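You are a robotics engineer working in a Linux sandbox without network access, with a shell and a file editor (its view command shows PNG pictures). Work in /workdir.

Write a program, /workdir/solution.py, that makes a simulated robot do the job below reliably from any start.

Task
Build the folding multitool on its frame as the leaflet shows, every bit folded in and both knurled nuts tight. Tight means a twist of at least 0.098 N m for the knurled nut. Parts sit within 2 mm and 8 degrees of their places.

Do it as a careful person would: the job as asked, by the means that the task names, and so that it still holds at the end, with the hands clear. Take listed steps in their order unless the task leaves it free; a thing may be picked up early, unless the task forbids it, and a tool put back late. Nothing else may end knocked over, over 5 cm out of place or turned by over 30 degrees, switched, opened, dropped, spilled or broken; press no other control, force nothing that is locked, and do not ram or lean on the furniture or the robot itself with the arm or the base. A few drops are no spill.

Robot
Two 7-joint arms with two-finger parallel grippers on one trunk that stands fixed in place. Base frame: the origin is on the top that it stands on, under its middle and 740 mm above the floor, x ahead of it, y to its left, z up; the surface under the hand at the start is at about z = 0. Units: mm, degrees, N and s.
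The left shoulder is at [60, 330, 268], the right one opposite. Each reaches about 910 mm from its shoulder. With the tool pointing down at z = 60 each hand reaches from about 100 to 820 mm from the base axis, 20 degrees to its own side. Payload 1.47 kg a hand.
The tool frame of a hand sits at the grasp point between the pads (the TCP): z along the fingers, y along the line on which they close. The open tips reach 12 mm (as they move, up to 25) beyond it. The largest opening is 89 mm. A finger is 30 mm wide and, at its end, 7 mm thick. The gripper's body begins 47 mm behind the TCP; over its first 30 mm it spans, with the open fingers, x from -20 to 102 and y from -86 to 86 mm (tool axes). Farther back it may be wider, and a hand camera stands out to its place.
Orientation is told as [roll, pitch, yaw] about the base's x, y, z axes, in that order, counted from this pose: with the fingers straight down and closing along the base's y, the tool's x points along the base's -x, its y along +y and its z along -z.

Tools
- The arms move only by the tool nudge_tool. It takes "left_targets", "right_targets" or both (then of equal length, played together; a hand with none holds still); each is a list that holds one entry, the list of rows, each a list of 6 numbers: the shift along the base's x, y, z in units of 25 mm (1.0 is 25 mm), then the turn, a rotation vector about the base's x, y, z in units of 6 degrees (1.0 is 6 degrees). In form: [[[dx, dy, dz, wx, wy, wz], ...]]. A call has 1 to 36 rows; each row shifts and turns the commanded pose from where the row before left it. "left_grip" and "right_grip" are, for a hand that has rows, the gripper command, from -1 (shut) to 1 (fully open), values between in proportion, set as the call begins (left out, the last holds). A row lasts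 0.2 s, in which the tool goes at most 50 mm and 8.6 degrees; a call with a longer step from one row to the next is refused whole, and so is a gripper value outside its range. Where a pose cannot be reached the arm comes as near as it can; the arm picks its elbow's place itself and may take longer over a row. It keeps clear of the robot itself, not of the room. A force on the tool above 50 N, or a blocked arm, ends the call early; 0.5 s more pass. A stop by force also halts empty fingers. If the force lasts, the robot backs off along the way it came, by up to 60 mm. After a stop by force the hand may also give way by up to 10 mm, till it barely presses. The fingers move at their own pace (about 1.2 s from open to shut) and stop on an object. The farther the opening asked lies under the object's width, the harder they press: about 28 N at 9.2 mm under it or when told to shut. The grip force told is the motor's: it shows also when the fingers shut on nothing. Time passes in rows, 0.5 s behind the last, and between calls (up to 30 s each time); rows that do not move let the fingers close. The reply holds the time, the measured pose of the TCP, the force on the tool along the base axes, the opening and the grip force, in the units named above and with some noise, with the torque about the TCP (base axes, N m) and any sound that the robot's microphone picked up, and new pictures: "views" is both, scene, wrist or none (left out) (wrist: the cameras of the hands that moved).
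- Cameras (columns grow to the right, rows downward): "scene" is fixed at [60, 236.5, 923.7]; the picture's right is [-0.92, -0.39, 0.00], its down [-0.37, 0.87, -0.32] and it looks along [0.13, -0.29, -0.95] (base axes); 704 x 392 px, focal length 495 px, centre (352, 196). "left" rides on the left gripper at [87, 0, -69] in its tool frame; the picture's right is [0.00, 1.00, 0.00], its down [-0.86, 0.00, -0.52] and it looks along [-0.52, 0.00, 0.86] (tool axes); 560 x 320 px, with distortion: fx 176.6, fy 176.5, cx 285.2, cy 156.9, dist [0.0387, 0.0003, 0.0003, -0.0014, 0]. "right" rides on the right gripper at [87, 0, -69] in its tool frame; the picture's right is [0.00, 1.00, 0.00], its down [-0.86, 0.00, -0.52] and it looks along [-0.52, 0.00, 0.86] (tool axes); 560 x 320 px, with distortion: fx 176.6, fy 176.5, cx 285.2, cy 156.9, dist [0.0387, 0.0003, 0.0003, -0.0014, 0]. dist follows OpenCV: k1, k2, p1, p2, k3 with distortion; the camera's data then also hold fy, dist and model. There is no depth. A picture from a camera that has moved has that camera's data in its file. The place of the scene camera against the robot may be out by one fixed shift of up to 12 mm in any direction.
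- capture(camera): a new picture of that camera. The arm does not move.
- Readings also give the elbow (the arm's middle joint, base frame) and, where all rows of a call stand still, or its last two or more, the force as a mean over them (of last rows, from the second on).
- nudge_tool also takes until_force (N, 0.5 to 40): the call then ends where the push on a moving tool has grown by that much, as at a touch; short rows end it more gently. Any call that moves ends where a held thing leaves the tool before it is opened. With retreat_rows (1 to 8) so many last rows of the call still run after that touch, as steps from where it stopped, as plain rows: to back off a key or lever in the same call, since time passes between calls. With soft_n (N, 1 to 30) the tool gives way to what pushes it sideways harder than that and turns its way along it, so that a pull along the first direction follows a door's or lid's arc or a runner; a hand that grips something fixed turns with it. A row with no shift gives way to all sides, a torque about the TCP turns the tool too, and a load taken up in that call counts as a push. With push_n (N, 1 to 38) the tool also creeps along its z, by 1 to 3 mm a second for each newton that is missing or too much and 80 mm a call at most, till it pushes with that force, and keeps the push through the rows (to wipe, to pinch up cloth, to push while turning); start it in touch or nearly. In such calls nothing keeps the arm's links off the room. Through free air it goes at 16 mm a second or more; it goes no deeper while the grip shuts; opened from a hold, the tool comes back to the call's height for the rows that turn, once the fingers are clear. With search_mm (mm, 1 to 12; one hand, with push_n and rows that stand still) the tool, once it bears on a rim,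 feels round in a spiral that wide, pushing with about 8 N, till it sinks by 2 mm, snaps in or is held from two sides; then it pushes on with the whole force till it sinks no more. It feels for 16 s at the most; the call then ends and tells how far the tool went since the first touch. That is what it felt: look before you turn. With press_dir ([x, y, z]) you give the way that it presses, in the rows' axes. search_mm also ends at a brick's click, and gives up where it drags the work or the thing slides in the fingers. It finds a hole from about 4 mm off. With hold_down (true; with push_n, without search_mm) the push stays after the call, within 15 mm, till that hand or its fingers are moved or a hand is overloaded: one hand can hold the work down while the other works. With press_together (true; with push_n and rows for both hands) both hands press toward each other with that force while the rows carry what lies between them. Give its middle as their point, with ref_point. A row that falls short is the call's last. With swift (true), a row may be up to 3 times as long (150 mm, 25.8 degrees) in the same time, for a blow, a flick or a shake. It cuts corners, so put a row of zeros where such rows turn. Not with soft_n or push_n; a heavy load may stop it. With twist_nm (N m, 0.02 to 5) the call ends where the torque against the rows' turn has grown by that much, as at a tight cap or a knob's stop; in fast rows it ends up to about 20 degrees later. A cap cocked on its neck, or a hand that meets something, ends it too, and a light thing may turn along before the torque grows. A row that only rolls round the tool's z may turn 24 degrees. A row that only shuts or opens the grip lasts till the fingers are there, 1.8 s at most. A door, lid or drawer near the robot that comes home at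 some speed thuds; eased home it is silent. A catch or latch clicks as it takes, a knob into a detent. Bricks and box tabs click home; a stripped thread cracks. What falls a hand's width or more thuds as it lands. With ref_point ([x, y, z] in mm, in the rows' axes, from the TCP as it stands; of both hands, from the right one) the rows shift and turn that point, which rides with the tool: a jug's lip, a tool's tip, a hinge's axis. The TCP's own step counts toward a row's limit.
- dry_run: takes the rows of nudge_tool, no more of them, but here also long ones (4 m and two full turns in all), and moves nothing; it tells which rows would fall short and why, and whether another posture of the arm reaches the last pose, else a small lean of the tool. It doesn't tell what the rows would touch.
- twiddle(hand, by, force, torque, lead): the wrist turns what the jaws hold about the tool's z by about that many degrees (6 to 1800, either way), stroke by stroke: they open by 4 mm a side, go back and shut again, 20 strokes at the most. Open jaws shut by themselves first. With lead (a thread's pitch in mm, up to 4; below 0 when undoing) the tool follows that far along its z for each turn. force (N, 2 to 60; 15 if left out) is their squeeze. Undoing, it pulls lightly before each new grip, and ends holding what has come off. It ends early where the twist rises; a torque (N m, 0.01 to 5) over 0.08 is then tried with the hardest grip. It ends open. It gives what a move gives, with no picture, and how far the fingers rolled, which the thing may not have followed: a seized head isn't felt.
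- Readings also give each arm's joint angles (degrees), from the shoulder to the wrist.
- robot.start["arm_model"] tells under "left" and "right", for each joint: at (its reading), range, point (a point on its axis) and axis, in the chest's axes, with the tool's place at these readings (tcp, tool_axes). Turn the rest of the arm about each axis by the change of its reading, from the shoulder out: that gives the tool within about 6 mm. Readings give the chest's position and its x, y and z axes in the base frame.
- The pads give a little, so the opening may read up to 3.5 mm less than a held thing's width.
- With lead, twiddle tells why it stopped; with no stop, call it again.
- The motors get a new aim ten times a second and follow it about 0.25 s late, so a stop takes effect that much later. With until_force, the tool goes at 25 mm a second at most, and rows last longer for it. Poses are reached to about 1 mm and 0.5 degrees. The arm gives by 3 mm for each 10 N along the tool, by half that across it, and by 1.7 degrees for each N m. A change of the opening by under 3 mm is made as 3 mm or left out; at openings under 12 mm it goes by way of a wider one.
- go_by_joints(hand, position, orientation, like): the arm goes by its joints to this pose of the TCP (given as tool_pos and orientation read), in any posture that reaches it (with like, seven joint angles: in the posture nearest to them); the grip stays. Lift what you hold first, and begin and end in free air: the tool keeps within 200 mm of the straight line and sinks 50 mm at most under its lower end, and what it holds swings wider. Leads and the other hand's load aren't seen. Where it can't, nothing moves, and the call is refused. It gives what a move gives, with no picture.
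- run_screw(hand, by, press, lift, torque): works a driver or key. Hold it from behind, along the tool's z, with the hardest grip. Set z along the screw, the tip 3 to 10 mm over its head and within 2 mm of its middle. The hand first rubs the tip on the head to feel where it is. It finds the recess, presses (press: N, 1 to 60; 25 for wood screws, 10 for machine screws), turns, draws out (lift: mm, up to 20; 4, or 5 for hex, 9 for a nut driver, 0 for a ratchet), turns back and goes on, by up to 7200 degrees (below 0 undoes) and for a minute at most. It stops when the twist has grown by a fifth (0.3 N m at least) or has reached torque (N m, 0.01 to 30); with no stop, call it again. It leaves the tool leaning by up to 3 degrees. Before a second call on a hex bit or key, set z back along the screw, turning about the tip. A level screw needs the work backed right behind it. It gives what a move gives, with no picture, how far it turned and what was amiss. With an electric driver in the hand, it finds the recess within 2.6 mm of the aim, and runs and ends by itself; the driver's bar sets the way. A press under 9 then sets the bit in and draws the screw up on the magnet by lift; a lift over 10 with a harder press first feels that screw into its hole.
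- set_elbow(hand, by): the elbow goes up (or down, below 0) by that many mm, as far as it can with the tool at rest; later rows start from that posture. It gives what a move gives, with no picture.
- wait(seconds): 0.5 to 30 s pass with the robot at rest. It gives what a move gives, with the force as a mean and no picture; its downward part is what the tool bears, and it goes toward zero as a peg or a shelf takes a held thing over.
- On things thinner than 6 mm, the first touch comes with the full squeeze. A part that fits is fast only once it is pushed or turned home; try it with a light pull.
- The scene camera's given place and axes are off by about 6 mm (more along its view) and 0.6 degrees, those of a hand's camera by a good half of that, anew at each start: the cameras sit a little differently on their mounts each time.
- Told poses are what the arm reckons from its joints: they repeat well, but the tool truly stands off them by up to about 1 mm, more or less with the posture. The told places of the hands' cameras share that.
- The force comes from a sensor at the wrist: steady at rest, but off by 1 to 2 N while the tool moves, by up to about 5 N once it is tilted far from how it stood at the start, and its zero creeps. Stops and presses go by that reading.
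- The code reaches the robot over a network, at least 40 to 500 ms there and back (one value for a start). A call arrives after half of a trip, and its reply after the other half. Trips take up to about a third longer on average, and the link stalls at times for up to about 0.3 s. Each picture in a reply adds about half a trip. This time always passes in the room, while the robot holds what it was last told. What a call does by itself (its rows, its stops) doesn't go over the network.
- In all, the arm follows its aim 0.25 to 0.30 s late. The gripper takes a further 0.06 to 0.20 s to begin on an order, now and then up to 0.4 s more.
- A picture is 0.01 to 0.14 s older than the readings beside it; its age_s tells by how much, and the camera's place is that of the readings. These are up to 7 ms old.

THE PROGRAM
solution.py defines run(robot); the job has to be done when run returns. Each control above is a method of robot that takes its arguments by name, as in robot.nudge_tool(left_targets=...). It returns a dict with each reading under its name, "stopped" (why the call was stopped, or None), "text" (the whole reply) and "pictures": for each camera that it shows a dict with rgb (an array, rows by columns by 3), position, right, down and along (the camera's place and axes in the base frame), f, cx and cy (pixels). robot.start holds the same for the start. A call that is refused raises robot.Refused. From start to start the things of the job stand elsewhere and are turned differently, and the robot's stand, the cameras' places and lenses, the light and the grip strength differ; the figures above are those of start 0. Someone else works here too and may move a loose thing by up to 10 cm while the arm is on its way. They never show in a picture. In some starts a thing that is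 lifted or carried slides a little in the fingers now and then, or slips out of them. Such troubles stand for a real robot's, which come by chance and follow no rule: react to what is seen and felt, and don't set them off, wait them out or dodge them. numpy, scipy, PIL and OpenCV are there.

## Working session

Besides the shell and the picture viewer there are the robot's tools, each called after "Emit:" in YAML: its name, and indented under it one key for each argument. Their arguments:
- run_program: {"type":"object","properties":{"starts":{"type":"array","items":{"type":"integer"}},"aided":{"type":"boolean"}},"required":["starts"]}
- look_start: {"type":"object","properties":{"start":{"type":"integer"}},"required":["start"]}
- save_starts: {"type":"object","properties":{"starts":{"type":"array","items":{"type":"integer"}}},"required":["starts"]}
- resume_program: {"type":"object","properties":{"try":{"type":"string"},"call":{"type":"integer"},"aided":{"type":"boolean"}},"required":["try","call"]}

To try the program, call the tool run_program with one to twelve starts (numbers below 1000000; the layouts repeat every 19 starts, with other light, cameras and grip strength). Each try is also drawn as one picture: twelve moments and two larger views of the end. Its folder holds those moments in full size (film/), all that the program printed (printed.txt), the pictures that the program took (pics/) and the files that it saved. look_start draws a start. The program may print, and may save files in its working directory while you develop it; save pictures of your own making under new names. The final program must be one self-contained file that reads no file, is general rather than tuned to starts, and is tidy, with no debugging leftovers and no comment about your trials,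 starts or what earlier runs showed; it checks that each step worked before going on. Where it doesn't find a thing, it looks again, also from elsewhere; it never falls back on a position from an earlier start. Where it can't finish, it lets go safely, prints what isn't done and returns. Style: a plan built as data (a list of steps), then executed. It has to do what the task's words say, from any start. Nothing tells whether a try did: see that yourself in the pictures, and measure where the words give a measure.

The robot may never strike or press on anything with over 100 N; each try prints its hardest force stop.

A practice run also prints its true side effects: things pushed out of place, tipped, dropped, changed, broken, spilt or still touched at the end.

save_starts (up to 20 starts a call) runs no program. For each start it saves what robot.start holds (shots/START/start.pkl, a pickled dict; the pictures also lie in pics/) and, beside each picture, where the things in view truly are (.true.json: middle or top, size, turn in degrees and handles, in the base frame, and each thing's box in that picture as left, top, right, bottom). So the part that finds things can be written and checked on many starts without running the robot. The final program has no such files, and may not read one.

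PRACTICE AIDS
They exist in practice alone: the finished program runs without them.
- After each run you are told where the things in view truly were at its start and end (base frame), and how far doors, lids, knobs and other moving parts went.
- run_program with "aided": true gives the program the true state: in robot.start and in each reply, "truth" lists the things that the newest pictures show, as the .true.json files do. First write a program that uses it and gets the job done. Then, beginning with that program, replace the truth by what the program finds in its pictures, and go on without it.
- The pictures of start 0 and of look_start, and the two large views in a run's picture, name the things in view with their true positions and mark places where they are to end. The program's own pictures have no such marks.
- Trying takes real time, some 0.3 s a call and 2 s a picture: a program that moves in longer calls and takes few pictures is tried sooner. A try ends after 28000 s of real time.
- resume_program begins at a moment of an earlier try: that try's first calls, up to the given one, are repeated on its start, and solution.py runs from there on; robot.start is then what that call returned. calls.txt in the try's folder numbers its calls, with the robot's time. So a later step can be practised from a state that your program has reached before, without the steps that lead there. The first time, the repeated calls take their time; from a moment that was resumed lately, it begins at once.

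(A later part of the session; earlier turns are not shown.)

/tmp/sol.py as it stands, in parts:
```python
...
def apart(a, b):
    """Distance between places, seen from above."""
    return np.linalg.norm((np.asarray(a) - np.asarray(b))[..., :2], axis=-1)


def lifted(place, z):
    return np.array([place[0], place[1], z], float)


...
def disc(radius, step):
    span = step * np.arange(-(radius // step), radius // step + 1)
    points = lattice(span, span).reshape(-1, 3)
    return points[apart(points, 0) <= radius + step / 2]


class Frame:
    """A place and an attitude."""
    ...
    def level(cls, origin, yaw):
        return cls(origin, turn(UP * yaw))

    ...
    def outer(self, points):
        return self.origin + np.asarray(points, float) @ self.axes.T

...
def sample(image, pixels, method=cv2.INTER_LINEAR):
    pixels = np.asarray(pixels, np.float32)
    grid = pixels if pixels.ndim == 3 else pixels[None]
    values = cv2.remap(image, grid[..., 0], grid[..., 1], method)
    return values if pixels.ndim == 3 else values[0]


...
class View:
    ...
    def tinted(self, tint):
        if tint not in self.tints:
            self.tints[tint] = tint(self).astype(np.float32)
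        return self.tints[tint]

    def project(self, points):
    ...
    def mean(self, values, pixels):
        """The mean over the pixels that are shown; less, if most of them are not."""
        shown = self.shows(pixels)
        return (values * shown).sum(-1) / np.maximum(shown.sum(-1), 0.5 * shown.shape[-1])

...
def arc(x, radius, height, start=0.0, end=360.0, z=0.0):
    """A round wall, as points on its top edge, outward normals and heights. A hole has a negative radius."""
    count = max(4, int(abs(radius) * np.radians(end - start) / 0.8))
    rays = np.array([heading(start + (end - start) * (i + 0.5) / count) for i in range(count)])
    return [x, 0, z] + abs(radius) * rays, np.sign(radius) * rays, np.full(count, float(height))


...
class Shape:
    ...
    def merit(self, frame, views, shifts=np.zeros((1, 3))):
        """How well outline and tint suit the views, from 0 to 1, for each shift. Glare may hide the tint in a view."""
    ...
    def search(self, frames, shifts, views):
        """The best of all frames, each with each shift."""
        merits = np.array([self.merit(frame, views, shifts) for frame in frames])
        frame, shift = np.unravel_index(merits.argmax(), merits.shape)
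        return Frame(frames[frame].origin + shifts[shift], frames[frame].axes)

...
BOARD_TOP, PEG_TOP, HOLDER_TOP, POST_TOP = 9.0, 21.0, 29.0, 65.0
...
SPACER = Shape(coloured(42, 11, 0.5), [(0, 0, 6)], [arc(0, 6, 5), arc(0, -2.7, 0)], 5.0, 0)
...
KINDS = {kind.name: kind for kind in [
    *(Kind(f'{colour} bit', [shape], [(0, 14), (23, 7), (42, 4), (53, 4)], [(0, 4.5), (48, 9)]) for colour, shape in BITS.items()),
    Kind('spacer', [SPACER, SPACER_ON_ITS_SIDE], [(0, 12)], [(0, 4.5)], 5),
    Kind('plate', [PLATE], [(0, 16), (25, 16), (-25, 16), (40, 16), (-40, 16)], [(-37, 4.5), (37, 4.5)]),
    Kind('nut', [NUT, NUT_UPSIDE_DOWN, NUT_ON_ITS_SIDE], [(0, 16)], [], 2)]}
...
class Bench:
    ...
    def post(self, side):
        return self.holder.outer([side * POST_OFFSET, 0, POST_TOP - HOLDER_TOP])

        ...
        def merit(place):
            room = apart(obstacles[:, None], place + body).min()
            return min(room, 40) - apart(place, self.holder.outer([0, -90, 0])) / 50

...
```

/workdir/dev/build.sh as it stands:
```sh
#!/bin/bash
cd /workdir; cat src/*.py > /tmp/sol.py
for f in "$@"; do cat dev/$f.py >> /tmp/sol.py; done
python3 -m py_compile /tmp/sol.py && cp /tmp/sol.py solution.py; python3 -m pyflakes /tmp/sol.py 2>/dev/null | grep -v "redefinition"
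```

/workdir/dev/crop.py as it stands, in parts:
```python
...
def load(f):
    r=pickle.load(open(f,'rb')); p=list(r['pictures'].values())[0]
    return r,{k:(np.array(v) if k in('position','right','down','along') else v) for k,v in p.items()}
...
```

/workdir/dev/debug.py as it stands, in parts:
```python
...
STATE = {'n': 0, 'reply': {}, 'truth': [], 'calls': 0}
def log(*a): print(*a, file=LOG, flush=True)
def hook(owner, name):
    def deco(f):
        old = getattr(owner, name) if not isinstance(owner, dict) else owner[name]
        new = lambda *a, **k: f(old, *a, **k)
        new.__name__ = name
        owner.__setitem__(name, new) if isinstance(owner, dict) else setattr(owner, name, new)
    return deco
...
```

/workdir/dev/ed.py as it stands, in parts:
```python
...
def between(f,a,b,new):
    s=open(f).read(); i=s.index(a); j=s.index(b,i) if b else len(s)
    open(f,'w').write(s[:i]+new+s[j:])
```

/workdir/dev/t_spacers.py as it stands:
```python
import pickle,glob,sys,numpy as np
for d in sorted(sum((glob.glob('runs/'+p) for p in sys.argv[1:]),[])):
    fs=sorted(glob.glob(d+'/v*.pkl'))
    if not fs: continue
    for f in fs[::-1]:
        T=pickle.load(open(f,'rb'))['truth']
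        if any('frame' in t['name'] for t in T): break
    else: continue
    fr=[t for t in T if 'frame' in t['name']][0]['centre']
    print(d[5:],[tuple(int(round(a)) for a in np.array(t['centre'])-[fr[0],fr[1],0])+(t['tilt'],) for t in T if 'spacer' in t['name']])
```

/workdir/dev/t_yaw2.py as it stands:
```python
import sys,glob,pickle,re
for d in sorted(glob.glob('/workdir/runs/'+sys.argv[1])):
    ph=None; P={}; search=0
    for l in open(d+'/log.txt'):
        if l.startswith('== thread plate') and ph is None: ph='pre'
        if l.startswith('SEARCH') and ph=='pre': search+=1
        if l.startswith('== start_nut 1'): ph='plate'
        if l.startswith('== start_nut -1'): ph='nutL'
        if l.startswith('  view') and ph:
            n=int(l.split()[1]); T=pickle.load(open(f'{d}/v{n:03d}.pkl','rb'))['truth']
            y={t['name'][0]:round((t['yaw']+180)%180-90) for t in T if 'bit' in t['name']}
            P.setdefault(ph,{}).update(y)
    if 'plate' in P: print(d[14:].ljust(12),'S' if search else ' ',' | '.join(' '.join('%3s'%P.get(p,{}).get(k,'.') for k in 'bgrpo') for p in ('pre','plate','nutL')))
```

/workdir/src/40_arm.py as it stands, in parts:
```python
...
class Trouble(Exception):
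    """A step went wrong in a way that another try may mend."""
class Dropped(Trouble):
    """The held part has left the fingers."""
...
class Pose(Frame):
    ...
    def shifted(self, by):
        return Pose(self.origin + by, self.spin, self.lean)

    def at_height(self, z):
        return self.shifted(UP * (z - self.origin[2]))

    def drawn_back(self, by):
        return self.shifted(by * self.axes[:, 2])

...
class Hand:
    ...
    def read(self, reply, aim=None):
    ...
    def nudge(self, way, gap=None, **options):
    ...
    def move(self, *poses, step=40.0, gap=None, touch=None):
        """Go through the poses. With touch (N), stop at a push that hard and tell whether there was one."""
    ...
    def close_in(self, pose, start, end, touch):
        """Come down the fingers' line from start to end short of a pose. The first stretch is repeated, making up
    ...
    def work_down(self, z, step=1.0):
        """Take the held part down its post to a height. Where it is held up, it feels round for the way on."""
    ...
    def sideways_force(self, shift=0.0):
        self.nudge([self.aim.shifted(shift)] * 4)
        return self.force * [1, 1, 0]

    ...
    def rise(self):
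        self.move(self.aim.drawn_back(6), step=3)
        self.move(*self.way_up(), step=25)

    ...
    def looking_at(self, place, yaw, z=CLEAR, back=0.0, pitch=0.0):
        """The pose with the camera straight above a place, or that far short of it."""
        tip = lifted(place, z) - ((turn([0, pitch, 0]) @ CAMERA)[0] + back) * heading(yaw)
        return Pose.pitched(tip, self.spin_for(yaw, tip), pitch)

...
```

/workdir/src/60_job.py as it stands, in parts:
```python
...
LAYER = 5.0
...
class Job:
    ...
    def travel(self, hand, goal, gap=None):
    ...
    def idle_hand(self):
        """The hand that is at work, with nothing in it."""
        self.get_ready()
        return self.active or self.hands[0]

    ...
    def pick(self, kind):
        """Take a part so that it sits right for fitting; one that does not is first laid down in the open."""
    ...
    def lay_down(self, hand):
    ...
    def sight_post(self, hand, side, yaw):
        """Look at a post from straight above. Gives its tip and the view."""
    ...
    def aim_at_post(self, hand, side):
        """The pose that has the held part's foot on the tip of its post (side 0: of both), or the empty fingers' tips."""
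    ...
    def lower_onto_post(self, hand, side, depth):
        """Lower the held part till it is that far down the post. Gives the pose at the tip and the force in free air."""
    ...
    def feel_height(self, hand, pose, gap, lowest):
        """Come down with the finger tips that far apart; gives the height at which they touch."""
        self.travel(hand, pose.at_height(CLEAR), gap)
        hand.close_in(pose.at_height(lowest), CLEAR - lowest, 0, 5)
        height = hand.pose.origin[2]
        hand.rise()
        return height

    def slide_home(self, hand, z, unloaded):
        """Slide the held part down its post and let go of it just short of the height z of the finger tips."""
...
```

```bash
cd /workdir; python3 - <<'E'
import sys; sys.path.insert(0,'dev')
from ed import *
between('src/40_arm.py','    def work_down(','    def sideways_force','''    def work_down(self, z, step=1.0):
        """Take the held part down its post to a height. Where it is held up, it feels round for the way on.

        If it finds none it pushes no harder, since the part would turn in the fingers and slip past the post.
        """
        resting = self.force[2]
        while self.pose.origin[2] > z + 0.6:
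            before = self.pose.origin[2]
            if not self.move(self.aim.at_height(z), step=step, touch=8) and self.force[2] < resting + 2.5:
                return
            if self.pose.origin[2] > before - 0.4:
                self.nudge([self.aim] * 2, push_n=8, search_mm=2)
                if self.pose.origin[2] > before - 2:
                    return

''')
between('src/60_job.py','    def lower_onto_post(','    def feel_height','''    def lower_onto_post(self, hand, side, depth):
        """Lower the held part till it is that far down the post. Gives the pose at the tip and the force in free air."""
        pose = self.aim_at_post(hand, side)
        self.travel(hand, pose.drawn_back(6))
        unloaded = hand.sideways_force()
        hand.close_in(pose, 6, -5, 5)
        hand.work_down(pose.origin[2] - depth - 0.9)
        if hand.pose.origin[2] > pose.origin[2] - depth + 0.2:
            raise Trouble(f'the {hand.load.kind.name} does not go onto the post')
        return pose, unloaded

''')
between('src/60_job.py','    def thread(','    def sight_bit','''    def sees_spacer(self, hand, side, top):
        """Whether a spacer shows round a post at this height."""
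        tip, view = self.sight_post(hand, side, hand.aim.spin)
        seen = SPACER.search([Frame.level(lifted(tip, top), 0)], disc(1.2, 0.4), [view])
        ring = sample(view.tinted(SPACER.tint), view.project(seen.outer(arc(0, 4.6, 0)[0])))
        return SPACER.merit(seen, [view])[0] > 0.55 and ring.mean() > 0.1

    def thread(self, name, side, level):
        """Put a part on its post and slide it down to its level. If in doubt whether it is there, feel for it."""
        kind, foot = KINDS[name], HOLDER_TOP + level * LAYER
        hand, top = self.pick(kind), foot + kind.shape.thick
        try:
            pose, unloaded = self.lower_onto_post(hand, side, 3)
            self.slide_home(hand, pose.origin[2] + foot - POST_TOP, unloaded)
            doubt = kind.shape is SPACER and not self.sees_spacer(hand, side, top)
        except Dropped:
            if apart(hand.pose.origin, self.bench.post(side)) > 15:
                raise
            hand.load, doubt = None, True
            hand.rise()
        if doubt:
            outside = self.aim_at_post(hand, side).shifted(10 * side * self.bench.holder.axes[:, 0])
            if abs(self.feel_height(hand, outside, 8.5, foot + 1) - top) > 1.5:
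                raise Dropped(kind)
        self.bench.missing[kind] -= 1
        self.bench.stack_top = top

''')
E
cat > dev/exp16.py <<'E'

@hook(Job, 'thread')
def _(old, j, name, side, level):
    kind = KINDS['spacer']
    if not STATE.get('once'):
        STATE['once'] = 1
        hand = j.idle_hand()
        for s, top in ((1, 49), (-1, 44)):
            j.travel(hand, hand.looking_at(j.bench.post(s), j.bench.holder.yaw + 90 - 90 * hand.side))
            print('sees', s, j.sees_spacer(hand, s, top))
        outside = j.aim_at_post(hand, 1).shifted(10 * j.bench.holder.axes[:, 0])
        print('felt (49)', j.feel_height(hand, outside, 8.5, 45))
        j.bench.missing[kind] += 1
        raise Dropped(kind)
    hand = j.pick(kind); print('PICKED', hand.gap); j.lay_down(hand); raise SystemExit
E
python3 - <<'E'
s=open('/workdir/dev/debug.py').read()
s+='''@hook(Job, 'sees_spacer')
def _(old, *a):
    r = old(*a); log('SEES', r, STATE['n']); return r
'''
open('/workdir/dev/debug.py','w').write(s)
E
python3 dev/resume2.py 041_start101:14:899 -- exp16
```

```text
041_start101 call ['571', '899.3', 's', 'nudge_tool']
```

Emit:
resume_program:
  try: "041_start101"
  call: 571
  aided: true

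```text
start 101: the program ran to its end; ended at 1021 s after 84 calls; force stops 0; side effects: none; picture: runs/047_start101/film.png
truly, at the start (base frame, mm): blue hex bit middle [355.0, 214.0, 24.0], turned -90.0 degrees; brass spacer middle [245.0, -115.0, 24.0], turned -90.0 degrees; green star bit middle [300.0, 114.0, 24.0], turned -90.0 degrees; brass spacer middle [245.0, -160.0, 24.0], turned -90.0 degrees; red hex bit middle [245.0, 213.0, 24.0], turned -90.0 degrees; brass spacer middle [245.0, -205.0, 24.0], turned -90.0 degrees; purple cross bit middle [410.0, 114.0, 24.0], turned -90.0 degrees; brass spacer middle [293.0, -115.0, 24.0], turned -90.0 degrees; orange hex bit middle [300.0, 214.0, 24.0], turned -90.0 degrees; brass spacer middle [293.0, -160.0, 24.0], turned -90.0 degrees; black side plate middle [405.0, -165.0, 23.0], turned -90.0 degrees; knurled nut middle [231.0, 42.0, 14.0], turned 29.0 degrees; knurled nut middle [178.0, -268.0, 5.0], turned 71.0 degrees; multitool leaflet middle [601.0, -35.0, 133.0], turned -89.0 degrees; multitool frame middle [310.0, -5.0, 45.0], turned -90.0 degrees; multitool job board middle [335.0, -5.0, 14.0], turned -90.0 degrees
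truly, at the end (base frame, mm): blue hex bit middle [310.0, 5.0, 32.0], turned -90.0 degrees; brass spacer middle [310.0, 32.0, 37.0], turned -78.0 degrees; green star bit middle [311.0, -16.0, 36.0], turned 90.0 degrees; brass spacer middle [310.0, 32.0, 47.0], turned -81.0 degrees; red hex bit middle [311.0, 5.0, 42.0], turned -89.0 degrees; brass spacer middle [245.0, -205.0, 24.0], turned -90.0 degrees; purple cross bit middle [311.0, -16.0, 46.0], turned 89.0 degrees; orange hex bit middle [314.0, 211.0, 21.0], turned -116.0 degrees; brass spacer middle [399.0, -6.0, 12.0], turned -58.0 degrees; black side plate middle [405.0, -165.0, 23.0], turned -90.0 degrees; knurled nut middle [231.0, 42.0, 14.0], turned 29.0 degrees; knurled nut middle [178.0, -268.0, 5.0], turned 71.0 degrees; multitool frame middle [310.0, -5.0, 45.0], turned -90.0 degrees; multitool job board middle [335.0, -5.0, 14.0], turned -90.0 degrees; multitool leaflet middle [601.0, -35.0, 133.0], turned -89.0 degrees
sees 1 True
sees -1 False
felt (49) 49.60030705311202
put the orange bit on the left post: the spacer slipped out of the fingers
PICKED 11.6
```

```bash
cd /workdir; dev/build.sh debug; df -h /workdir | tail -1
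```

```text
/dev/vda        252G  9.1G   73G  12% /
```

Emit:
run_program:
  starts: [114,115,118,119,120,121,122,123,125,126,128,131]
  aided: true

```text
start 114: the program ran to its end; ended at 1236 s after 820 calls; force stops 0; side effects: none; picture: runs/048_start114/film.png
truly, at the start (base frame, mm): blue hex bit middle [305.0, 214.0, 24.0], turned -90.0 degrees; brass spacer middle [195.0, -115.0, 24.0], turned -90.0 degrees; green star bit middle [250.0, 113.0, 24.0], turned -90.0 degrees; brass spacer middle [195.0, -160.0, 24.0], turned -90.0 degrees; red hex bit middle [195.0, 213.0, 24.0], turned -90.0 degrees; brass spacer middle [195.0, -205.0, 24.0], turned -90.0 degrees; purple cross bit middle [360.0, 114.0, 24.0], turned -90.0 degrees; brass spacer middle [243.0, -115.0, 24.0], turned -90.0 degrees; orange hex bit middle [250.0, 213.0, 24.0], turned -90.0 degrees; brass spacer middle [243.0, -160.0, 24.0], turned -90.0 degrees; black side plate middle [355.0, -165.0, 23.0], turned -90.0 degrees; knurled nut middle [119.0, 100.0, 5.0], turned -78.0 degrees; knurled nut middle [406.0, -182.0, 14.0], turned -155.0 degrees; multitool leaflet middle [551.0, -18.0, 133.0], turned -92.0 degrees; multitool frame middle [260.0, -5.0, 45.0], turned -90.0 degrees; multitool job board middle [285.0, -5.0, 14.0], turned -90.0 degrees
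truly, at the end (base frame, mm): blue hex bit middle [260.0, 6.0, 32.0], turned -89.0 degrees; green star bit middle [260.0, -15.0, 37.0], turned 90.0 degrees; red hex bit middle [260.0, 6.0, 42.0], turned -90.0 degrees; black side plate middle [260.0, -4.0, 57.0], turned -89.0 degrees; knurled nut middle [260.0, 32.0, 64.0], turned -81.0 degrees; knurled nut middle [261.0, -42.0, 64.0], turned -177.0 degrees; multitool frame middle [260.0, -5.0, 45.0], turned -89.0 degrees; multitool leaflet middle [551.0, -18.0, 133.0], turned -92.0 degrees; multitool job board middle [285.0, -5.0, 14.0], turned -90.0 degrees
The multitool is built, with every bit folded in and both nuts tight.

start 115: the program ran to its end; ended at 1558 s after 824 calls; force stops 0; side effects: none; picture: runs/048_start115/film.png
truly, at the start (base frame, mm): blue hex bit middle [355.0, 214.0, 24.0], turned -90.0 degrees; brass spacer middle [245.0, -115.0, 24.0], turned -90.0 degrees; green star bit middle [300.0, 114.0, 24.0], turned -90.0 degrees; brass spacer middle [245.0, -160.0, 24.0], turned -90.0 degrees; red hex bit middle [245.0, 213.0, 24.0], turned -90.0 degrees; brass spacer middle [245.0, -205.0, 24.0], turned -90.0 degrees; purple cross bit middle [410.0, 114.0, 24.0], turned -90.0 degrees; brass spacer middle [293.0, -115.0, 24.0], turned -90.0 degrees; orange hex bit middle [300.0, 214.0, 24.0], turned -90.0 degrees; brass spacer middle [293.0, -160.0, 24.0], turned -90.0 degrees; black side plate middle [405.0, -165.0, 23.0], turned -90.0 degrees; knurled nut middle [436.0, -109.0, 14.0], turned -99.0 degrees; multitool leaflet middle [601.0, -13.0, 133.0], turned -92.0 degrees; multitool frame middle [310.0, -5.0, 45.0], turned -90.0 degrees; multitool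 job board middle [335.0, -5.0, 14.0], turned -90.0 degrees
truly, at the end (base frame, mm): blue hex bit middle [310.0, 6.0, 32.0], turned -90.0 degrees; green star bit middle [310.0, -15.0, 37.0], turned 90.0 degrees; red hex bit middle [310.0, 6.0, 42.0], turned -90.0 degrees; black side plate middle [310.0, -4.0, 57.0], turned -90.0 degrees; knurled nut middle [310.0, -42.0, 64.0], turned 21.0 degrees; knurled nut middle [310.0, 32.0, 64.0], turned -92.0 degrees; multitool frame middle [310.0, -5.0, 45.0], turned -90.0 degrees; multitool job board middle [335.0, -5.0, 14.0], turned -90.0 degrees
The multitool is built, with every bit folded in and both nuts tight.

start 118: the program ran to its end; ended at 1985 s after 1244 calls; force stops 0; side effects: none; picture: runs/048_start118/film.png
truly, at the start (base frame, mm): blue hex bit middle [355.0, 163.0, 24.0], turned -90.0 degrees; brass spacer middle [245.0, -165.0, 24.0], turned -90.0 degrees; green star bit middle [300.0, 63.0, 24.0], turned -90.0 degrees; brass spacer middle [245.0, -210.0, 24.0], turned -90.0 degrees; red hex bit middle [245.0, 163.0, 24.0], turned -90.0 degrees; brass spacer middle [245.0, -255.0, 24.0], turned -90.0 degrees; purple cross bit middle [410.0, 63.0, 24.0], turned -90.0 degrees; brass spacer middle [293.0, -165.0, 24.0], turned -90.0 degrees; orange hex bit middle [300.0, 163.0, 24.0], turned -90.0 degrees; brass spacer middle [293.0, -210.0, 24.0], turned -90.0 degrees; black side plate middle [405.0, -215.0, 23.0], turned -90.0 degrees; knurled nut middle [176.0, 40.0, 5.0], turned -53.0 degrees; knurled nut middle [432.0, -294.0, 14.0], turned 57.0 degrees; multitool frame middle [310.0, -55.0, 45.0], turned -90.0 degrees; multitool job board middle [335.0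, -55.0, 14.0], turned -90.0 degrees; multitool leaflet middle [589.0, -85.0, 133.0], turned -89.0 degrees
truly, at the end (base frame, mm): black side plate middle [310.0, -55.0, 57.0], turned -90.0 degrees; knurled nut middle [310.0, -18.0, 64.0], turned -170.0 degrees; knurled nut middle [310.0, -92.0, 64.0], turned 38.0 degrees; multitool frame middle [310.0, -55.0, 45.0], turned -89.0 degrees; multitool job board middle [335.0, -55.0, 14.0], turned -90.0 degrees; multitool leaflet middle [589.0, -85.0, 133.0], turned -89.0 degrees
put the purple bit on the right post: the purple bit slipped out of the fingers
start a nut on the left post: the right arm finds no way to [173. -58.  88.]
start a nut on the left post: the fingers missed the nut
start a nut on the left post: the fingers missed the nut
start a nut on the left post: the nut slipped out of the fingers
The multitool is built, with every bit folded in and both nuts tight.

start 119: the program ran to its end; ended at 1256 s after 810 calls; force stops 0; side effects: none; picture: runs/048_start119/film.png
truly, at the start (base frame, mm): blue hex bit middle [355.0, 214.0, 24.0], turned -90.0 degrees; brass spacer middle [245.0, -115.0, 24.0], turned -90.0 degrees; green star bit middle [300.0, 114.0, 24.0], turned -90.0 degrees; brass spacer middle [245.0, -160.0, 24.0], turned -90.0 degrees; red hex bit middle [245.0, 214.0, 24.0], turned -90.0 degrees; brass spacer middle [245.0, -205.0, 24.0], turned -90.0 degrees; purple cross bit middle [410.0, 114.0, 24.0], turned -90.0 degrees; brass spacer middle [293.0, -115.0, 24.0], turned -90.0 degrees; orange hex bit middle [300.0, 214.0, 24.0], turned -90.0 degrees; brass spacer middle [293.0, -160.0, 24.0], turned -90.0 degrees; black side plate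 middle [405.0, -165.0, 23.0], turned -90.0 degrees; knurled nut middle [407.0, -216.0, 14.0], turned 17.0 degrees; knurled nut middle [201.0, 61.0, 14.0], turned -156.0 degrees; multitool leaflet middle [610.0, 29.0, 133.0], turned -89.0 degrees; multitool frame middle [310.0, -5.0, 45.0], turned -90.0 degrees; multitool job board middle [335.0, -5.0, 14.0], turned -90.0 degrees
truly, at the end (base frame, mm): black side plate middle [310.0, -5.0, 57.0], turned -89.0 degrees; knurled nut middle [310.0, -42.0, 64.0], turned -14.0 degrees; knurled nut middle [310.0, 32.0, 64.0], turned -161.0 degrees; multitool frame middle [310.0, -5.0, 45.0], turned -89.0 degrees; multitool job board middle [335.0, -5.0, 14.0], turned -90.0 degrees
The multitool is built, with every bit folded in and both nuts tight.

start 120: the program ran to its end; ended at 1772 s after 933 calls; force stops 0; side effects: none; picture: runs/048_start120/film.png
truly, at the start (base frame, mm): blue hex bit middle [355.0, 214.0, 24.0], turned -90.0 degrees; brass spacer middle [245.0, -115.0, 24.0], turned -90.0 degrees; green star bit middle [300.0, 114.0, 24.0], turned -90.0 degrees; brass spacer middle [245.0, -160.0, 24.0], turned -90.0 degrees; red hex bit middle [245.0, 213.0, 24.0], turned -90.0 degrees; brass spacer middle [245.0, -205.0, 24.0], turned -90.0 degrees; purple cross bit middle [410.0, 114.0, 24.0], turned -90.0 degrees; brass spacer middle [293.0, -115.0, 24.0], turned -90.0 degrees; orange hex bit middle [300.0, 214.0, 24.0], turned -90.0 degrees; brass spacer middle [293.0, -160.0, 24.0], turned -90.0 degrees; black side plate middle [405.0, -165.0, 23.0], turned -90.0 degrees; knurled nut middle [231.0, 42.0, 14.0], turned 29.0 degrees; knurled nut middle [178.0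, -268.0, 5.0], turned 71.0 degrees; multitool leaflet middle [601.0, -35.0, 133.0], turned -89.0 degrees; multitool frame middle [310.0, -5.0, 45.0], turned -90.0 degrees; multitool job board middle [335.0, -5.0, 14.0], turned -90.0 degrees
truly, at the end (base frame, mm): black side plate middle [310.0, -4.0, 57.0], turned -89.0 degrees; knurled nut middle [310.0, 32.0, 64.0], turned -10.0 degrees; knurled nut middle [311.0, -42.0, 64.0], turned 0.0 degrees; multitool frame middle [310.0, -5.0, 45.0], turned -89.0 degrees; multitool job board middle [335.0, -5.0, 14.0], turned -90.0 degrees
The multitool is built, with every bit folded in and both nuts tight.

start 121: the program ran to its end; ended at 1206 s after 802 calls; force stops 0; side effects: none; picture: runs/048_start121/film.png
truly, at the start (base frame, mm): blue hex bit middle [305.0, 164.0, 24.0], turned -90.0 degrees; green star bit middle [250.0, 63.0, 24.0], turned -90.0 degrees; red hex bit middle [195.0, 163.0, 24.0], turned -90.0 degrees; purple cross bit middle [360.0, 64.0, 24.0], turned -90.0 degrees; brass spacer middle [243.0, -165.0, 24.0], turned -90.0 degrees; orange hex bit middle [250.0, 163.0, 24.0], turned -90.0 degrees; brass spacer middle [243.0, -210.0, 24.0], turned -90.0 degrees; black side plate middle [355.0, -215.0, 23.0], turned -90.0 degrees; knurled nut middle [389.0, -395.0, 5.0], turned 136.0 degrees; knurled nut middle [218.0, 0.0, 14.0], turned -124.0 degrees; multitool leaflet middle [547.0, -36.0, 133.0], turned -88.0 degrees; multitool frame middle [260.0, -55.0, 45.0], turned -90.0 degrees; multitool job board middle [285.0, -55.0, 14.0], turned -90.0 degrees
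truly, at the end (base frame, mm): blue hex bit middle [260.0, -45.0, 32.0], turned -90.0 degrees; purple cross bit middle [260.0, -66.0, 47.0], turned 91.0 degrees; orange hex bit middle [260.0, -45.0, 52.0], turned -90.0 degrees; black side plate middle [260.0, -55.0, 57.0], turned -90.0 degrees; knurled nut middle [260.0, -92.0, 64.0], turned 120.0 degrees; knurled nut middle [260.0, -18.0, 64.0], turned 151.0 degrees; multitool frame middle [260.0, -55.0, 45.0], turned -90.0 degrees; multitool job board middle [285.0, -55.0, 14.0], turned -90.0 degrees; multitool leaflet middle [547.0, -36.0, 133.0], turned -88.0 degrees
The multitool is built, with every bit folded in and both nuts tight.

start 122: the program ran to its end; ended at 1644 s after 1112 calls; force stops 0; side effects: none; picture: runs/048_start122/film.png
truly, at the start (base frame, mm): blue hex bit middle [355.0, 214.0, 24.0], turned -90.0 degrees; brass spacer middle [245.0, -115.0, 24.0], turned -90.0 degrees; green star bit middle [300.0, 114.0, 24.0], turned -90.0 degrees; brass spacer middle [245.0, -160.0, 24.0], turned -90.0 degrees; red hex bit middle [245.0, 213.0, 24.0], turned -90.0 degrees; brass spacer middle [245.0, -205.0, 24.0], turned -90.0 degrees; purple cross bit middle [410.0, 114.0, 24.0], turned -90.0 degrees; brass spacer middle [293.0, -115.0, 24.0], turned -90.0 degrees; orange hex bit middle [300.0, 214.0, 24.0], turned -90.0 degrees; brass spacer middle [293.0, -160.0, 24.0], turned -90.0 degrees; black side plate middle [405.0, -165.0, 23.0], turned -90.0 degrees; knurled nut middle [310.0, -135.0, 14.0], turned -124.0 degrees; knurled nut middle [292.0, -206.0, 14.0], turned -126.0 degrees; multitool leaflet middle [591.0, -8.0, 133.0], turned -90.0 degrees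; multitool frame middle [310.0, -5.0, 45.0], turned -90.0 degrees; multitool job board middle [335.0, -5.0, 14.0], turned -90.0 degrees
truly, at the end (base frame, mm): blue hex bit middle [310.0, 6.0, 32.0], turned -89.0 degrees; green star bit middle [310.0, -15.0, 37.0], turned 90.0 degrees; black side plate middle [310.0, -5.0, 57.0], turned -90.0 degrees; knurled nut middle [310.0, 32.0, 64.0], turned -169.0 degrees; knurled nut middle [311.0, -42.0, 64.0], turned -88.0 degrees; multitool frame middle [310.0, -5.0, 45.0], turned -89.0 degrees; multitool job board middle [335.0, -5.0, 14.0], turned -90.0 degrees
put the red bit on the left post: the red bit slipped out of the fingers
put the red bit on the left post: the fingers do not get down beside the red bit
put the red bit on the left post: the fingers do not get down beside the red bit
put the red bit on the left post: the fingers do not get down beside the red bit
put the red bit on the left post: the fingers do not get down beside the red bit
put the red bit on the left post: the fingers do not get down beside the red bit
start a nut on the right post: the nut slipped out of the fingers
The multitool is built, with every bit folded in and both nuts tight.

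start 123: the program ran to its end; ended at 1520 s after 904 calls; force stops 0; side effects: none; picture: runs/048_start123/film.png
truly, at the start (base frame, mm): blue hex bit middle [305.0, 164.0, 24.0], turned -90.0 degrees; green star bit middle [250.0, 63.0, 24.0], turned -90.0 degrees; red hex bit middle [195.0, 163.0, 24.0], turned -90.0 degrees; purple cross bit middle [360.0, 64.0, 24.0], turned -90.0 degrees; brass spacer middle [243.0, -165.0, 24.0], turned -90.0 degrees; orange hex bit middle [250.0, 163.0, 24.0], turned -90.0 degrees; brass spacer middle [243.0, -210.0, 24.0], turned -90.0 degrees; black side plate middle [355.0, -215.0, 23.0], turned -90.0 degrees; knurled nut middle [118.0, -175.0, 5.0], turned -43.0 degrees; knurled nut middle [8.0, -117.0, 5.0], turned 162.0 degrees; multitool leaflet middle [545.0, -35.0, 133.0], turned -89.0 degrees; multitool frame middle [260.0, -55.0, 45.0], turned -90.0 degrees; multitool job board middle [285.0, -55.0, 14.0], turned -90.0 degrees
truly, at the end (base frame, mm): blue hex bit middle [260.0, -44.0, 32.0], turned -90.0 degrees; black side plate middle [260.0, -54.0, 57.0], turned -90.0 degrees; knurled nut middle [260.0, -17.0, 64.0], turned -59.0 degrees; knurled nut middle [260.0, -91.0, 64.0], turned -177.0 degrees; multitool frame middle [260.0, -54.0, 45.0], turned -90.0 degrees; multitool job board middle [285.0, -55.0, 14.0], turned -90.0 degrees; multitool leaflet middle [545.0, -35.0, 133.0], turned -89.0 degrees
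The multitool is built, with every bit folded in and both nuts tight.

start 125: the program ran to its end; ended at 1464 s after 1071 calls; force stops 0; side effects: none; picture: runs/048_start125/film.png
truly, at the start (base frame, mm): blue hex bit middle [305.0, 213.0, 24.0], turned -90.0 degrees; brass spacer middle [195.0, -115.0, 24.0], turned -90.0 degrees; green star bit middle [250.0, 113.0, 24.0], turned -90.0 degrees; brass spacer middle [195.0, -160.0, 24.0], turned -90.0 degrees; red hex bit middle [195.0, 213.0, 24.0], turned -90.0 degrees; brass spacer middle [195.0, -205.0, 24.0], turned -90.0 degrees; purple cross bit middle [360.0, 113.0, 24.0], turned -90.0 degrees; brass spacer middle [243.0, -115.0, 24.0], turned -90.0 degrees; orange hex bit middle [250.0, 213.0, 24.0], turned -90.0 degrees; brass spacer middle [243.0, -160.0, 24.0], turned -90.0 degrees; black side plate middle [355.0, -165.0, 23.0], turned -90.0 degrees; knurled nut middle [150.0, -332.0, 5.0], turned 1.0 degrees; knurled nut middle [236.0, -86.0, 14.0], turned -76.0 degrees; multitool leaflet middle [559.0, -20.0, 133.0], turned -89.0 degrees; multitool frame middle [260.0, -5.0, 45.0], turned -90.0 degrees; multitool job board middle [285.0, -5.0, 14.0], turned -90.0 degrees
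truly, at the end (base frame, mm): blue hex bit middle [260.0, 5.0, 32.0], turned -89.0 degrees; brass spacer middle [260.0, 32.0, 37.0], turned -90.0 degrees; brass spacer middle [260.0, 32.0, 47.0], turned -90.0 degrees; red hex bit middle [260.0, 5.0, 42.0], turned -90.0 degrees; black side plate middle [260.0, -5.0, 57.0], turned -90.0 degrees; knurled nut middle [260.0, -42.0, 64.0], turned -81.0 degrees; knurled nut middle [260.0, 32.0, 64.0], turned -86.0 degrees; multitool frame middle [260.0, -5.0, 45.0], turned -90.0 degrees; multitool leaflet middle [559.0, -20.0, 133.0], turned -89.0 degrees; multitool job board middle [285.0, -5.0, 14.0], turned -90.0 degrees
start a nut on the right post: the nut lies out of reach
The multitool is built, with every bit folded in and both nuts tight.

start 126: the program ran to its end; ended at 1200 s after 799 calls; force stops 0; side effects: none; picture: runs/048_start126/film.png
truly, at the start (base frame, mm): blue hex bit middle [305.0, 164.0, 24.0], turned -90.0 degrees; green star bit middle [250.0, 63.0, 24.0], turned -90.0 degrees; red hex bit middle [195.0, 163.0, 24.0], turned -90.0 degrees; brass spacer middle [195.0, -255.0, 24.0], turned -90.0 degrees; purple cross bit middle [360.0, 64.0, 24.0], turned -90.0 degrees; brass spacer middle [243.0, -165.0, 24.0], turned -90.0 degrees; orange hex bit middle [250.0, 163.0, 24.0], turned -90.0 degrees; brass spacer middle [243.0, -210.0, 24.0], turned -90.0 degrees; black side plate middle [355.0, -215.0, 23.0], turned -90.0 degrees; knurled nut middle [194.0, -226.0, 14.0], turned -97.0 degrees; knurled nut middle [299.0, -110.0, 14.0], turned 141.0 degrees; multitool leaflet middle [550.0, -55.0, 133.0], turned -92.0 degrees; multitool frame middle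 [260.0, -55.0, 45.0], turned -90.0 degrees; multitool job board middle [285.0, -55.0, 14.0], turned -90.0 degrees
truly, at the end (base frame, mm): blue hex bit middle [260.0, -44.0, 32.0], turned -89.0 degrees; black side plate middle [260.0, -54.0, 57.0], turned -90.0 degrees; knurled nut middle [260.0, -92.0, 64.0], turned -104.0 degrees; knurled nut middle [260.0, -18.0, 64.0], turned 42.0 degrees; multitool frame middle [260.0, -55.0, 45.0], turned -90.0 degrees; multitool job board middle [285.0, -55.0, 14.0], turned -90.0 degrees; multitool leaflet middle [550.0, -55.0, 133.0], turned -92.0 degrees
The multitool is built, with every bit folded in and both nuts tight.

start 128: the program ran to its end; ended at 1513 s after 884 calls; force stops 0; side effects: none; picture: runs/048_start128/film.png
truly, at the start (base frame, mm): blue hex bit middle [305.0, 164.0, 24.0], turned -90.0 degrees; brass spacer middle [195.0, -165.0, 24.0], turned -90.0 degrees; green star bit middle [250.0, 63.0, 24.0], turned -90.0 degrees; brass spacer middle [195.0, -210.0, 24.0], turned -90.0 degrees; red hex bit middle [195.0, 163.0, 24.0], turned -90.0 degrees; brass spacer middle [195.0, -255.0, 24.0], turned -90.0 degrees; purple cross bit middle [360.0, 64.0, 24.0], turned -90.0 degrees; brass spacer middle [243.0, -165.0, 24.0], turned -90.0 degrees; orange hex bit middle [250.0, 163.0, 24.0], turned -90.0 degrees; brass spacer middle [243.0, -210.0, 24.0], turned -90.0 degrees; black side plate middle [355.0, -215.0, 23.0], turned -90.0 degrees; knurled nut middle [293.0, -201.0, 14.0], turned 137.0 degrees; knurled nut middle [308.0, 23.0, 14.0], turned 18.0 degrees; multitool leaflet middle [546.0, -52.0, 133.0], turned -91.0 degrees; multitool frame middle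 [260.0, -55.0, 45.0], turned -90.0 degrees; multitool job board middle [285.0, -55.0, 14.0], turned -90.0 degrees
truly, at the end (base frame, mm): blue hex bit middle [260.0, -45.0, 32.0], turned -90.0 degrees; black side plate middle [260.0, -55.0, 57.0], turned -90.0 degrees; knurled nut middle [260.0, -92.0, 64.0], turned 122.0 degrees; knurled nut middle [260.0, -18.0, 64.0], turned 19.0 degrees; multitool frame middle [260.0, -55.0, 45.0], turned -90.0 degrees; multitool job board middle [285.0, -55.0, 14.0], turned -90.0 degrees; multitool leaflet middle [546.0, -52.0, 133.0], turned -91.0 degrees
start a nut on the left post: the nut slipped out of the fingers
The multitool is built, with every bit folded in and both nuts tight.

start 131: the program ran to its end; ended at 1461 s after 932 calls; force stops 0; side effects: none; picture: runs/048_start131/film.png
truly, at the start (base frame, mm): blue hex bit middle [305.0, 164.0, 24.0], turned -90.0 degrees; brass spacer middle [195.0, -165.0, 24.0], turned -90.0 degrees; green star bit middle [250.0, 63.0, 24.0], turned -90.0 degrees; brass spacer middle [195.0, -210.0, 24.0], turned -90.0 degrees; red hex bit middle [195.0, 163.0, 24.0], turned -90.0 degrees; purple cross bit middle [360.0, 64.0, 24.0], turned -90.0 degrees; brass spacer middle [243.0, -165.0, 24.0], turned -90.0 degrees; orange hex bit middle [250.0, 163.0, 24.0], turned -90.0 degrees; brass spacer middle [243.0, -210.0, 24.0], turned -90.0 degrees; black side plate middle [355.0, -215.0, 23.0], turned -90.0 degrees; knurled nut middle [261.0, -237.0, 14.0], turned 61.0 degrees; multitool leaflet middle [548.0, -44.0, 133.0], turned -89.0 degrees; multitool frame middle [260.0, -55.0, 45.0], turned -90.0 degrees; multitool job board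 middle [285.0, -55.0, 14.0], turned -90.0 degrees
truly, at the end (base frame, mm): blue hex bit middle [260.0, -45.0, 32.0], turned -89.0 degrees; green star bit middle [260.0, -66.0, 37.0], turned 90.0 degrees; orange hex bit middle [260.0, -45.0, 52.0], turned -89.0 degrees; black side plate middle [260.0, -55.0, 57.0], turned -90.0 degrees; knurled nut middle [260.0, -92.0, 64.0], turned 179.0 degrees; knurled nut middle [260.0, -18.0, 64.0], turned 62.0 degrees; multitool frame middle [260.0, -55.0, 45.0], turned -90.0 degrees; multitool job board middle [285.0, -55.0, 14.0], turned -90.0 degrees; multitool leaflet middle [548.0, -44.0, 133.0], turned -89.0 degrees
The multitool is built, with every bit folded in and both nuts tight.
```

```bash
cd /workdir; python3 dev/t_spacers.py '048*'; python3 dev/t_yaw2.py '048*' 2>&1 | tail -14 | cut -c1-200; grep -c "SEES True" runs/048*/log.txt | tr '\n' ' '; grep "SEES False\|FELT" runs/048*/log.txt | cut -c1-70 | awk '{printf "%s | ", $0}'
```

```text
048_start114 []
048_start115 [(0, 37, 37, 0), (0, 37, 47, 0), (0, -37, 52, 0), (0, -37, 32, 0), (0, -37, 42, 0)]
048_start118 [(0, 37, 37, 0), (0, 37, 47, 0), (0, -37, 52, 0), (0, -37, 32, 0), (0, -37, 42, 0)]
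048_start119 [(0, 37, 47, 0), (0, -37, 52, 0)]
048_start120 [(1, -36, 52, 0), (1, -36, 32, 0), (1, -36, 42, 0)]
048_start121 []
048_start122 [(0, 37, 37, 0), (0, 37, 47, 0), (0, -37, 52, 0), (1, -36, 32, 0), (0, -36, 42, 0)]
048_start123 []
048_start125 [(0, 37, 37, 0), (0, 37, 47, 0)]
048_start126 [(0, -36, 52, 0), (0, -37, 42, 0)]
048_start128 [(0, 37, 47, 0), (0, -37, 52, 0), (0, -37, 32, 0), (0, -37, 42, 0)]
048_start131 [(0, 37, 37, 0), (0, 37, 47, 0), (0, -37, 32, 0), (0, -37, 42, 0)]
048_start114     1   1   1   1   0 |   1   1   1   1   0 |   1   0   0   0   0
048_start115     0   0   0   0   0 |   0   0   0   0   0 |   0   0   0   0   0
048_start118 S   0   1   0   0   1 |   0   1   0   1   1 |   0   1   0   1   1
048_start119 S  -1  -1  -1  -1   0 |  -1  -1  -1  -1   0 |   0   0   0   0   0
048_start120     1   0   1   0   0 |   1   0   1   0   0 |   1  -1   1  -1   5
048_start121     1   1   1   1   0 |   1   1   1   1   0 |   0   1   0   1   0
048_start122     0   1   0  -1   0 |   0   1   0  -1   0 |   1   0   0  -2   0
048_start123 S   0   0   0   0   1 |   0   0   0   0   1 |   0   0   0   0   0
048_start125 S   0   1   0   1   0 |   0   1   0   1   0 |   1   1   0   1   0
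048_start126     0   0   0   0   0 |   0   0   0   0   0 |   1   0   1   0  -1
048_start128    -1   0   0   0   0 |  -1   0   0   0   0 |   0   0   0   0   0
048_start131     1   0   1   0   1 |   1   0   1   0   1 |   1   0   1   0   1
runs/048_start114/log.txt:5 runs/048_start115/log.txt:5 runs/048_start118/log.txt:5 runs/048_start119/log.txt:5 runs/048_start120/log.txt:5 runs/048_start121/log.txt:5 runs/048_start122/log.txt:5 runs/048_start123/log.txt:5 runs/048_start125/log.txt:5 runs/048_start126/log.txt:5 runs/048_start128/log.txt:5 runs/048_start131/log.txt:5 runs/048_start114/log.txt:FELT 68.300191908575 | runs/048_start114/log.txt:FELT 68.60030705311202 | runs/048_start115/log.txt:FELT 68.200191908575 | runs/048_start115/log.txt:FELT 68.80015352702368 | runs/048_start118/log.txt:FELT 68.20034543536485 | runs/048_start118/log.txt:FELT 68.500191908575 | runs/048_start119/log.txt:FELT 68.20003838178516 | runs/048_start119/log.txt:FELT 68.10003838178515 | runs/048_start120/log.txt:FELT 68.70019190857501 | runs/048_start120/log.txt:FELT 67.70007676351185 | runs/048_start121/log.txt:FELT 68.300191908575 | runs/048_start121/log.txt:FELT 68.40003838178515 | runs/048_start122/log.txt:FELT 68.10015352702368 | runs/048_start122/log.txt:FELT 68.30007676351184 | runs/048_start123/log.txt:FELT 68.20061410622405 | runs/048_start123/log.txt:FELT 68.10003838178515 | runs/048_start125/log.txt:FELT 68.60034543536483 | runs/048_start125/log.txt:FELT 68.40003838178515 | runs/048_start126/log.txt:FELT 68.80019190857499 | runs/048_start126/log.txt:FELT 68.30038381662386 | runs/048_start128/log.txt:FELT 67.90015352702368 | runs/048_start128/log.txt:FELT 68.40038381662386 | runs/048_start131/log.txt:FELT 68.30038381662386 | runs/048_start131/log.txt:FELT 68.50019190857499 | 
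```

```bash
cd /workdir; grep -n "TROUBLE\|GRASP\|MEAS red\|LETGO\|STOCK" runs/048_start122/log.txt | sed -n '/red/,$p' | cut -c1-170 | sed -n 14,75p
```

```text
272:GRASP right [243.31 242.96  14.5 ] -270 lean 0 gap 25 cost 7.1 True
280:MEAS red bit 0 True 1.86 [245.09 239.71  26.  ] y-89.6 t0.0 [40, 41] TRUE [245.0, 214.0, 24.0] y-90.0 t0
281:GRASP right [245.09 239.71  20.5 ] -270 lean 0 gap 25 cost 4.1 True
291:TROUBLE the red bit slipped out of the fingers
314:STOCK [('red ', 0.82, 264, 232)]
316:GRASP left [261.99 215.81  14.5 ] 80 lean 0 gap 13 cost 28.4 False
323:MEAS red bit 0 True 1.88 [263.76 236.81  14.  ] y-96.3 t0.0 [47, 48] TRUE [261.0, 211.0, 12.0] y-97.0 t180
325:GRASP left [263.76 236.81  10.2 ] 84 lean 0 gap 20 cost 80.0 True
330:TROUBLE the fingers do not get down beside the red bit
337:GRASP left [262.54 225.88  10.2 ] 84 lean 0 gap 20 cost 85.2 True
344:MEAS red bit 0 True 1.88 [263.97 236.64  14.  ] y-96.5 t0.0 [49, 50] TRUE [261.0, 211.0, 12.0] y-97.0 t180
345:GRASP left [262.72 225.71  10.2 ] 83 lean 0 gap 20 cost 81.9 True
350:TROUBLE the fingers do not get down beside the red bit
357:GRASP left [265.22 247.57  10.2 ] 83 lean 0 gap 20 cost 85.9 True
364:MEAS red bit 0 True 1.89 [263.73 236.54  14.  ] y-96.4 t0.0 [51, 52] TRUE [261.0, 211.0, 12.0] y-97.0 t180
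365:GRASP left [264.95 247.47  10.2 ] 84 lean 0 gap 20 cost 83.4 True
370:TROUBLE the fingers do not get down beside the red bit
377:GRASP left [263.73 236.54  10.2 ] 264 lean 0 gap 20 cost 88.8 True
386:MEAS red bit 0 True 1.91 [263.87 237.9   14.  ] y-96.4 t0.0 [53, 54] TRUE [261.0, 211.0, 12.0] y-97.0 t180
387:GRASP left [261.29 215.04  10.2 ] 84 lean 0 gap 18 cost 30.4 False
396:MEAS red bit 0 True 1.88 [263.4  236.54  14.  ] y-96.3 t0.0 [55, 56] TRUE [261.0, 211.0, 12.0] y-97.0 t180
397:GRASP left [263.4  236.54  10.2 ] 264 lean 0 gap 20 cost 89.4 True
406:MEAS red bit 0 True 1.91 [264.17 237.63  14.  ] y-96.4 t0.0 [57, 58] TRUE [261.0, 211.0, 12.0] y-97.0 t180
407:GRASP left [264.17 237.63  10.2 ] 264 lean 0 gap 20 cost 85.1 True
412:TROUBLE the fingers do not get down beside the red bit
422:GRASP right [264.17 237.63  10.2 ] -276 lean 0 gap 20 cost 90.1 True
430:MEAS red bit 0 True 1.89 [264.45 236.84  14.  ] y-96.5 t0.0 [59, 60] TRUE [261.0, 211.0, 12.0] y-97.0 t180
431:GRASP right [264.45 236.84  10.2 ] -276 lean 0 gap 20 cost 85.4 True
436:TROUBLE the fingers do not get down beside the red bit
443:GRASP right [264.45 236.84  10.2 ] -96 lean 0 gap 20 cost 88.4 True
452:MEAS red bit 0 True 1.88 [264.45 237.72  14.  ] y-96.6 t0.0 [61, 62] TRUE [261.0, 211.0, 12.0] y-97.0 t180
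456:GRASP left [261.81 214.87  10.2 ] 83 lean 0 gap 18 cost 31.6 False
463:MEAS red bit 0 True 1.88 [263.8  236.79  14.  ] y-96.3 t0.0 [63, 64] TRUE [261.0, 211.0, 12.0] y-97.0 t180
464:GRASP left [261.3  213.92  10.2 ] 84 lean 0 gap 18 cost 89.7 False
477:LETGO red bit foot 10.8 F [-0.2, -0.8, 0.0]
481:GRASP left [400.2   21.25  10.2 ] 90 lean 0 gap 25 cost 6.0 True
488:MEAS red bit 0 True 1.88 [399.95  21.76  14.  ] y-89.9 t0.0 [65, 66] TRUE [401.0, -5.0, 12.0] y-90.0 t180
489:GRASP left [399.95  21.76  10.2 ] 90 lean 0 gap 25 cost 3.0 True
518:LETGO red bit foot 40.8 F [-0.4, 0.0, 0.1]
529:GRASP right [ 292.71 -160.51   14.5 ] -105 lean 0 gap 23 cost 2.2 True
537:GRASP right [ 293.14 -159.94   20.5 ] -105 lean 0 gap 23 cost -1.8 True
563:LETGO spacer foot 40.2 F [0.1, -0.2, 0.2]
574:GRASP left [412.17 140.13  14.5 ] 90 lean 0 gap 25 cost 3.1 True
582:GRASP left [409.43 139.68  20.5 ] 91 lean 0 gap 25 cost -0.9 True
614:LETGO purple bit foot 44.7 F [-0.5, -0.1, -0.1]
627:GRASP right [ 244.71 -160.51   14.5 ] -90 lean 0 gap 23 cost 1.6 True
635:GRASP right [ 245.09 -159.58   20.5 ] -90 lean 0 gap 23 cost -2.4 True
664:LETGO spacer foot 45.0 F [0.4, -0.3, 0.4]
675:GRASP left [298.95 239.66  20.5 ] 90 lean 0 gap 25 cost 1.6 True
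683:GRASP left [299.22 239.71  20.5 ] 91 lean 0 gap 25 cost -2.3 True
710:LETGO orange bit foot 50.4 F [-0.2, -0.5, -0.5]
721:GRASP right [ 244.71 -204.01   14.5 ] -90 lean 0 gap 23 cost 1.3 True
729:GRASP right [ 245.04 -205.12   20.5 ] -90 lean 0 gap 23 cost -2.7 True
755:LETGO spacer foot 50.3 F [0.7, -0.8, 0.4]
781:GRASP right [ 405.13 -164.29   15.5 ] -90 lean 0 gap 27 cost 2.4 True
789:GRASP right [ 404.94 -164.97   20.5 ] -90 lean 0 gap 27 cost -0.6 True
825:LETGO plate foot 55.4 F [0.8, -0.8, 0.1]
839:GRASP right [ 310.31 -135.27   10.5 ] -45 lean 0 gap 22 cost 4.1 True
847:GRASP right [ 310.18 -134.69   10.5 ] -45 lean 0 gap 22 cost 1.0 True
910:GRASP right [ 292.45 -205.27    9.8 ] -90 lean 0 gap 27 cost 15.4 False
920:GRASP right [ 292.22 -206.05   10.5 ] -90 lean 0 gap 27 cost -1.2 True
936:TROUBLE the nut slipped out of the fingers
```

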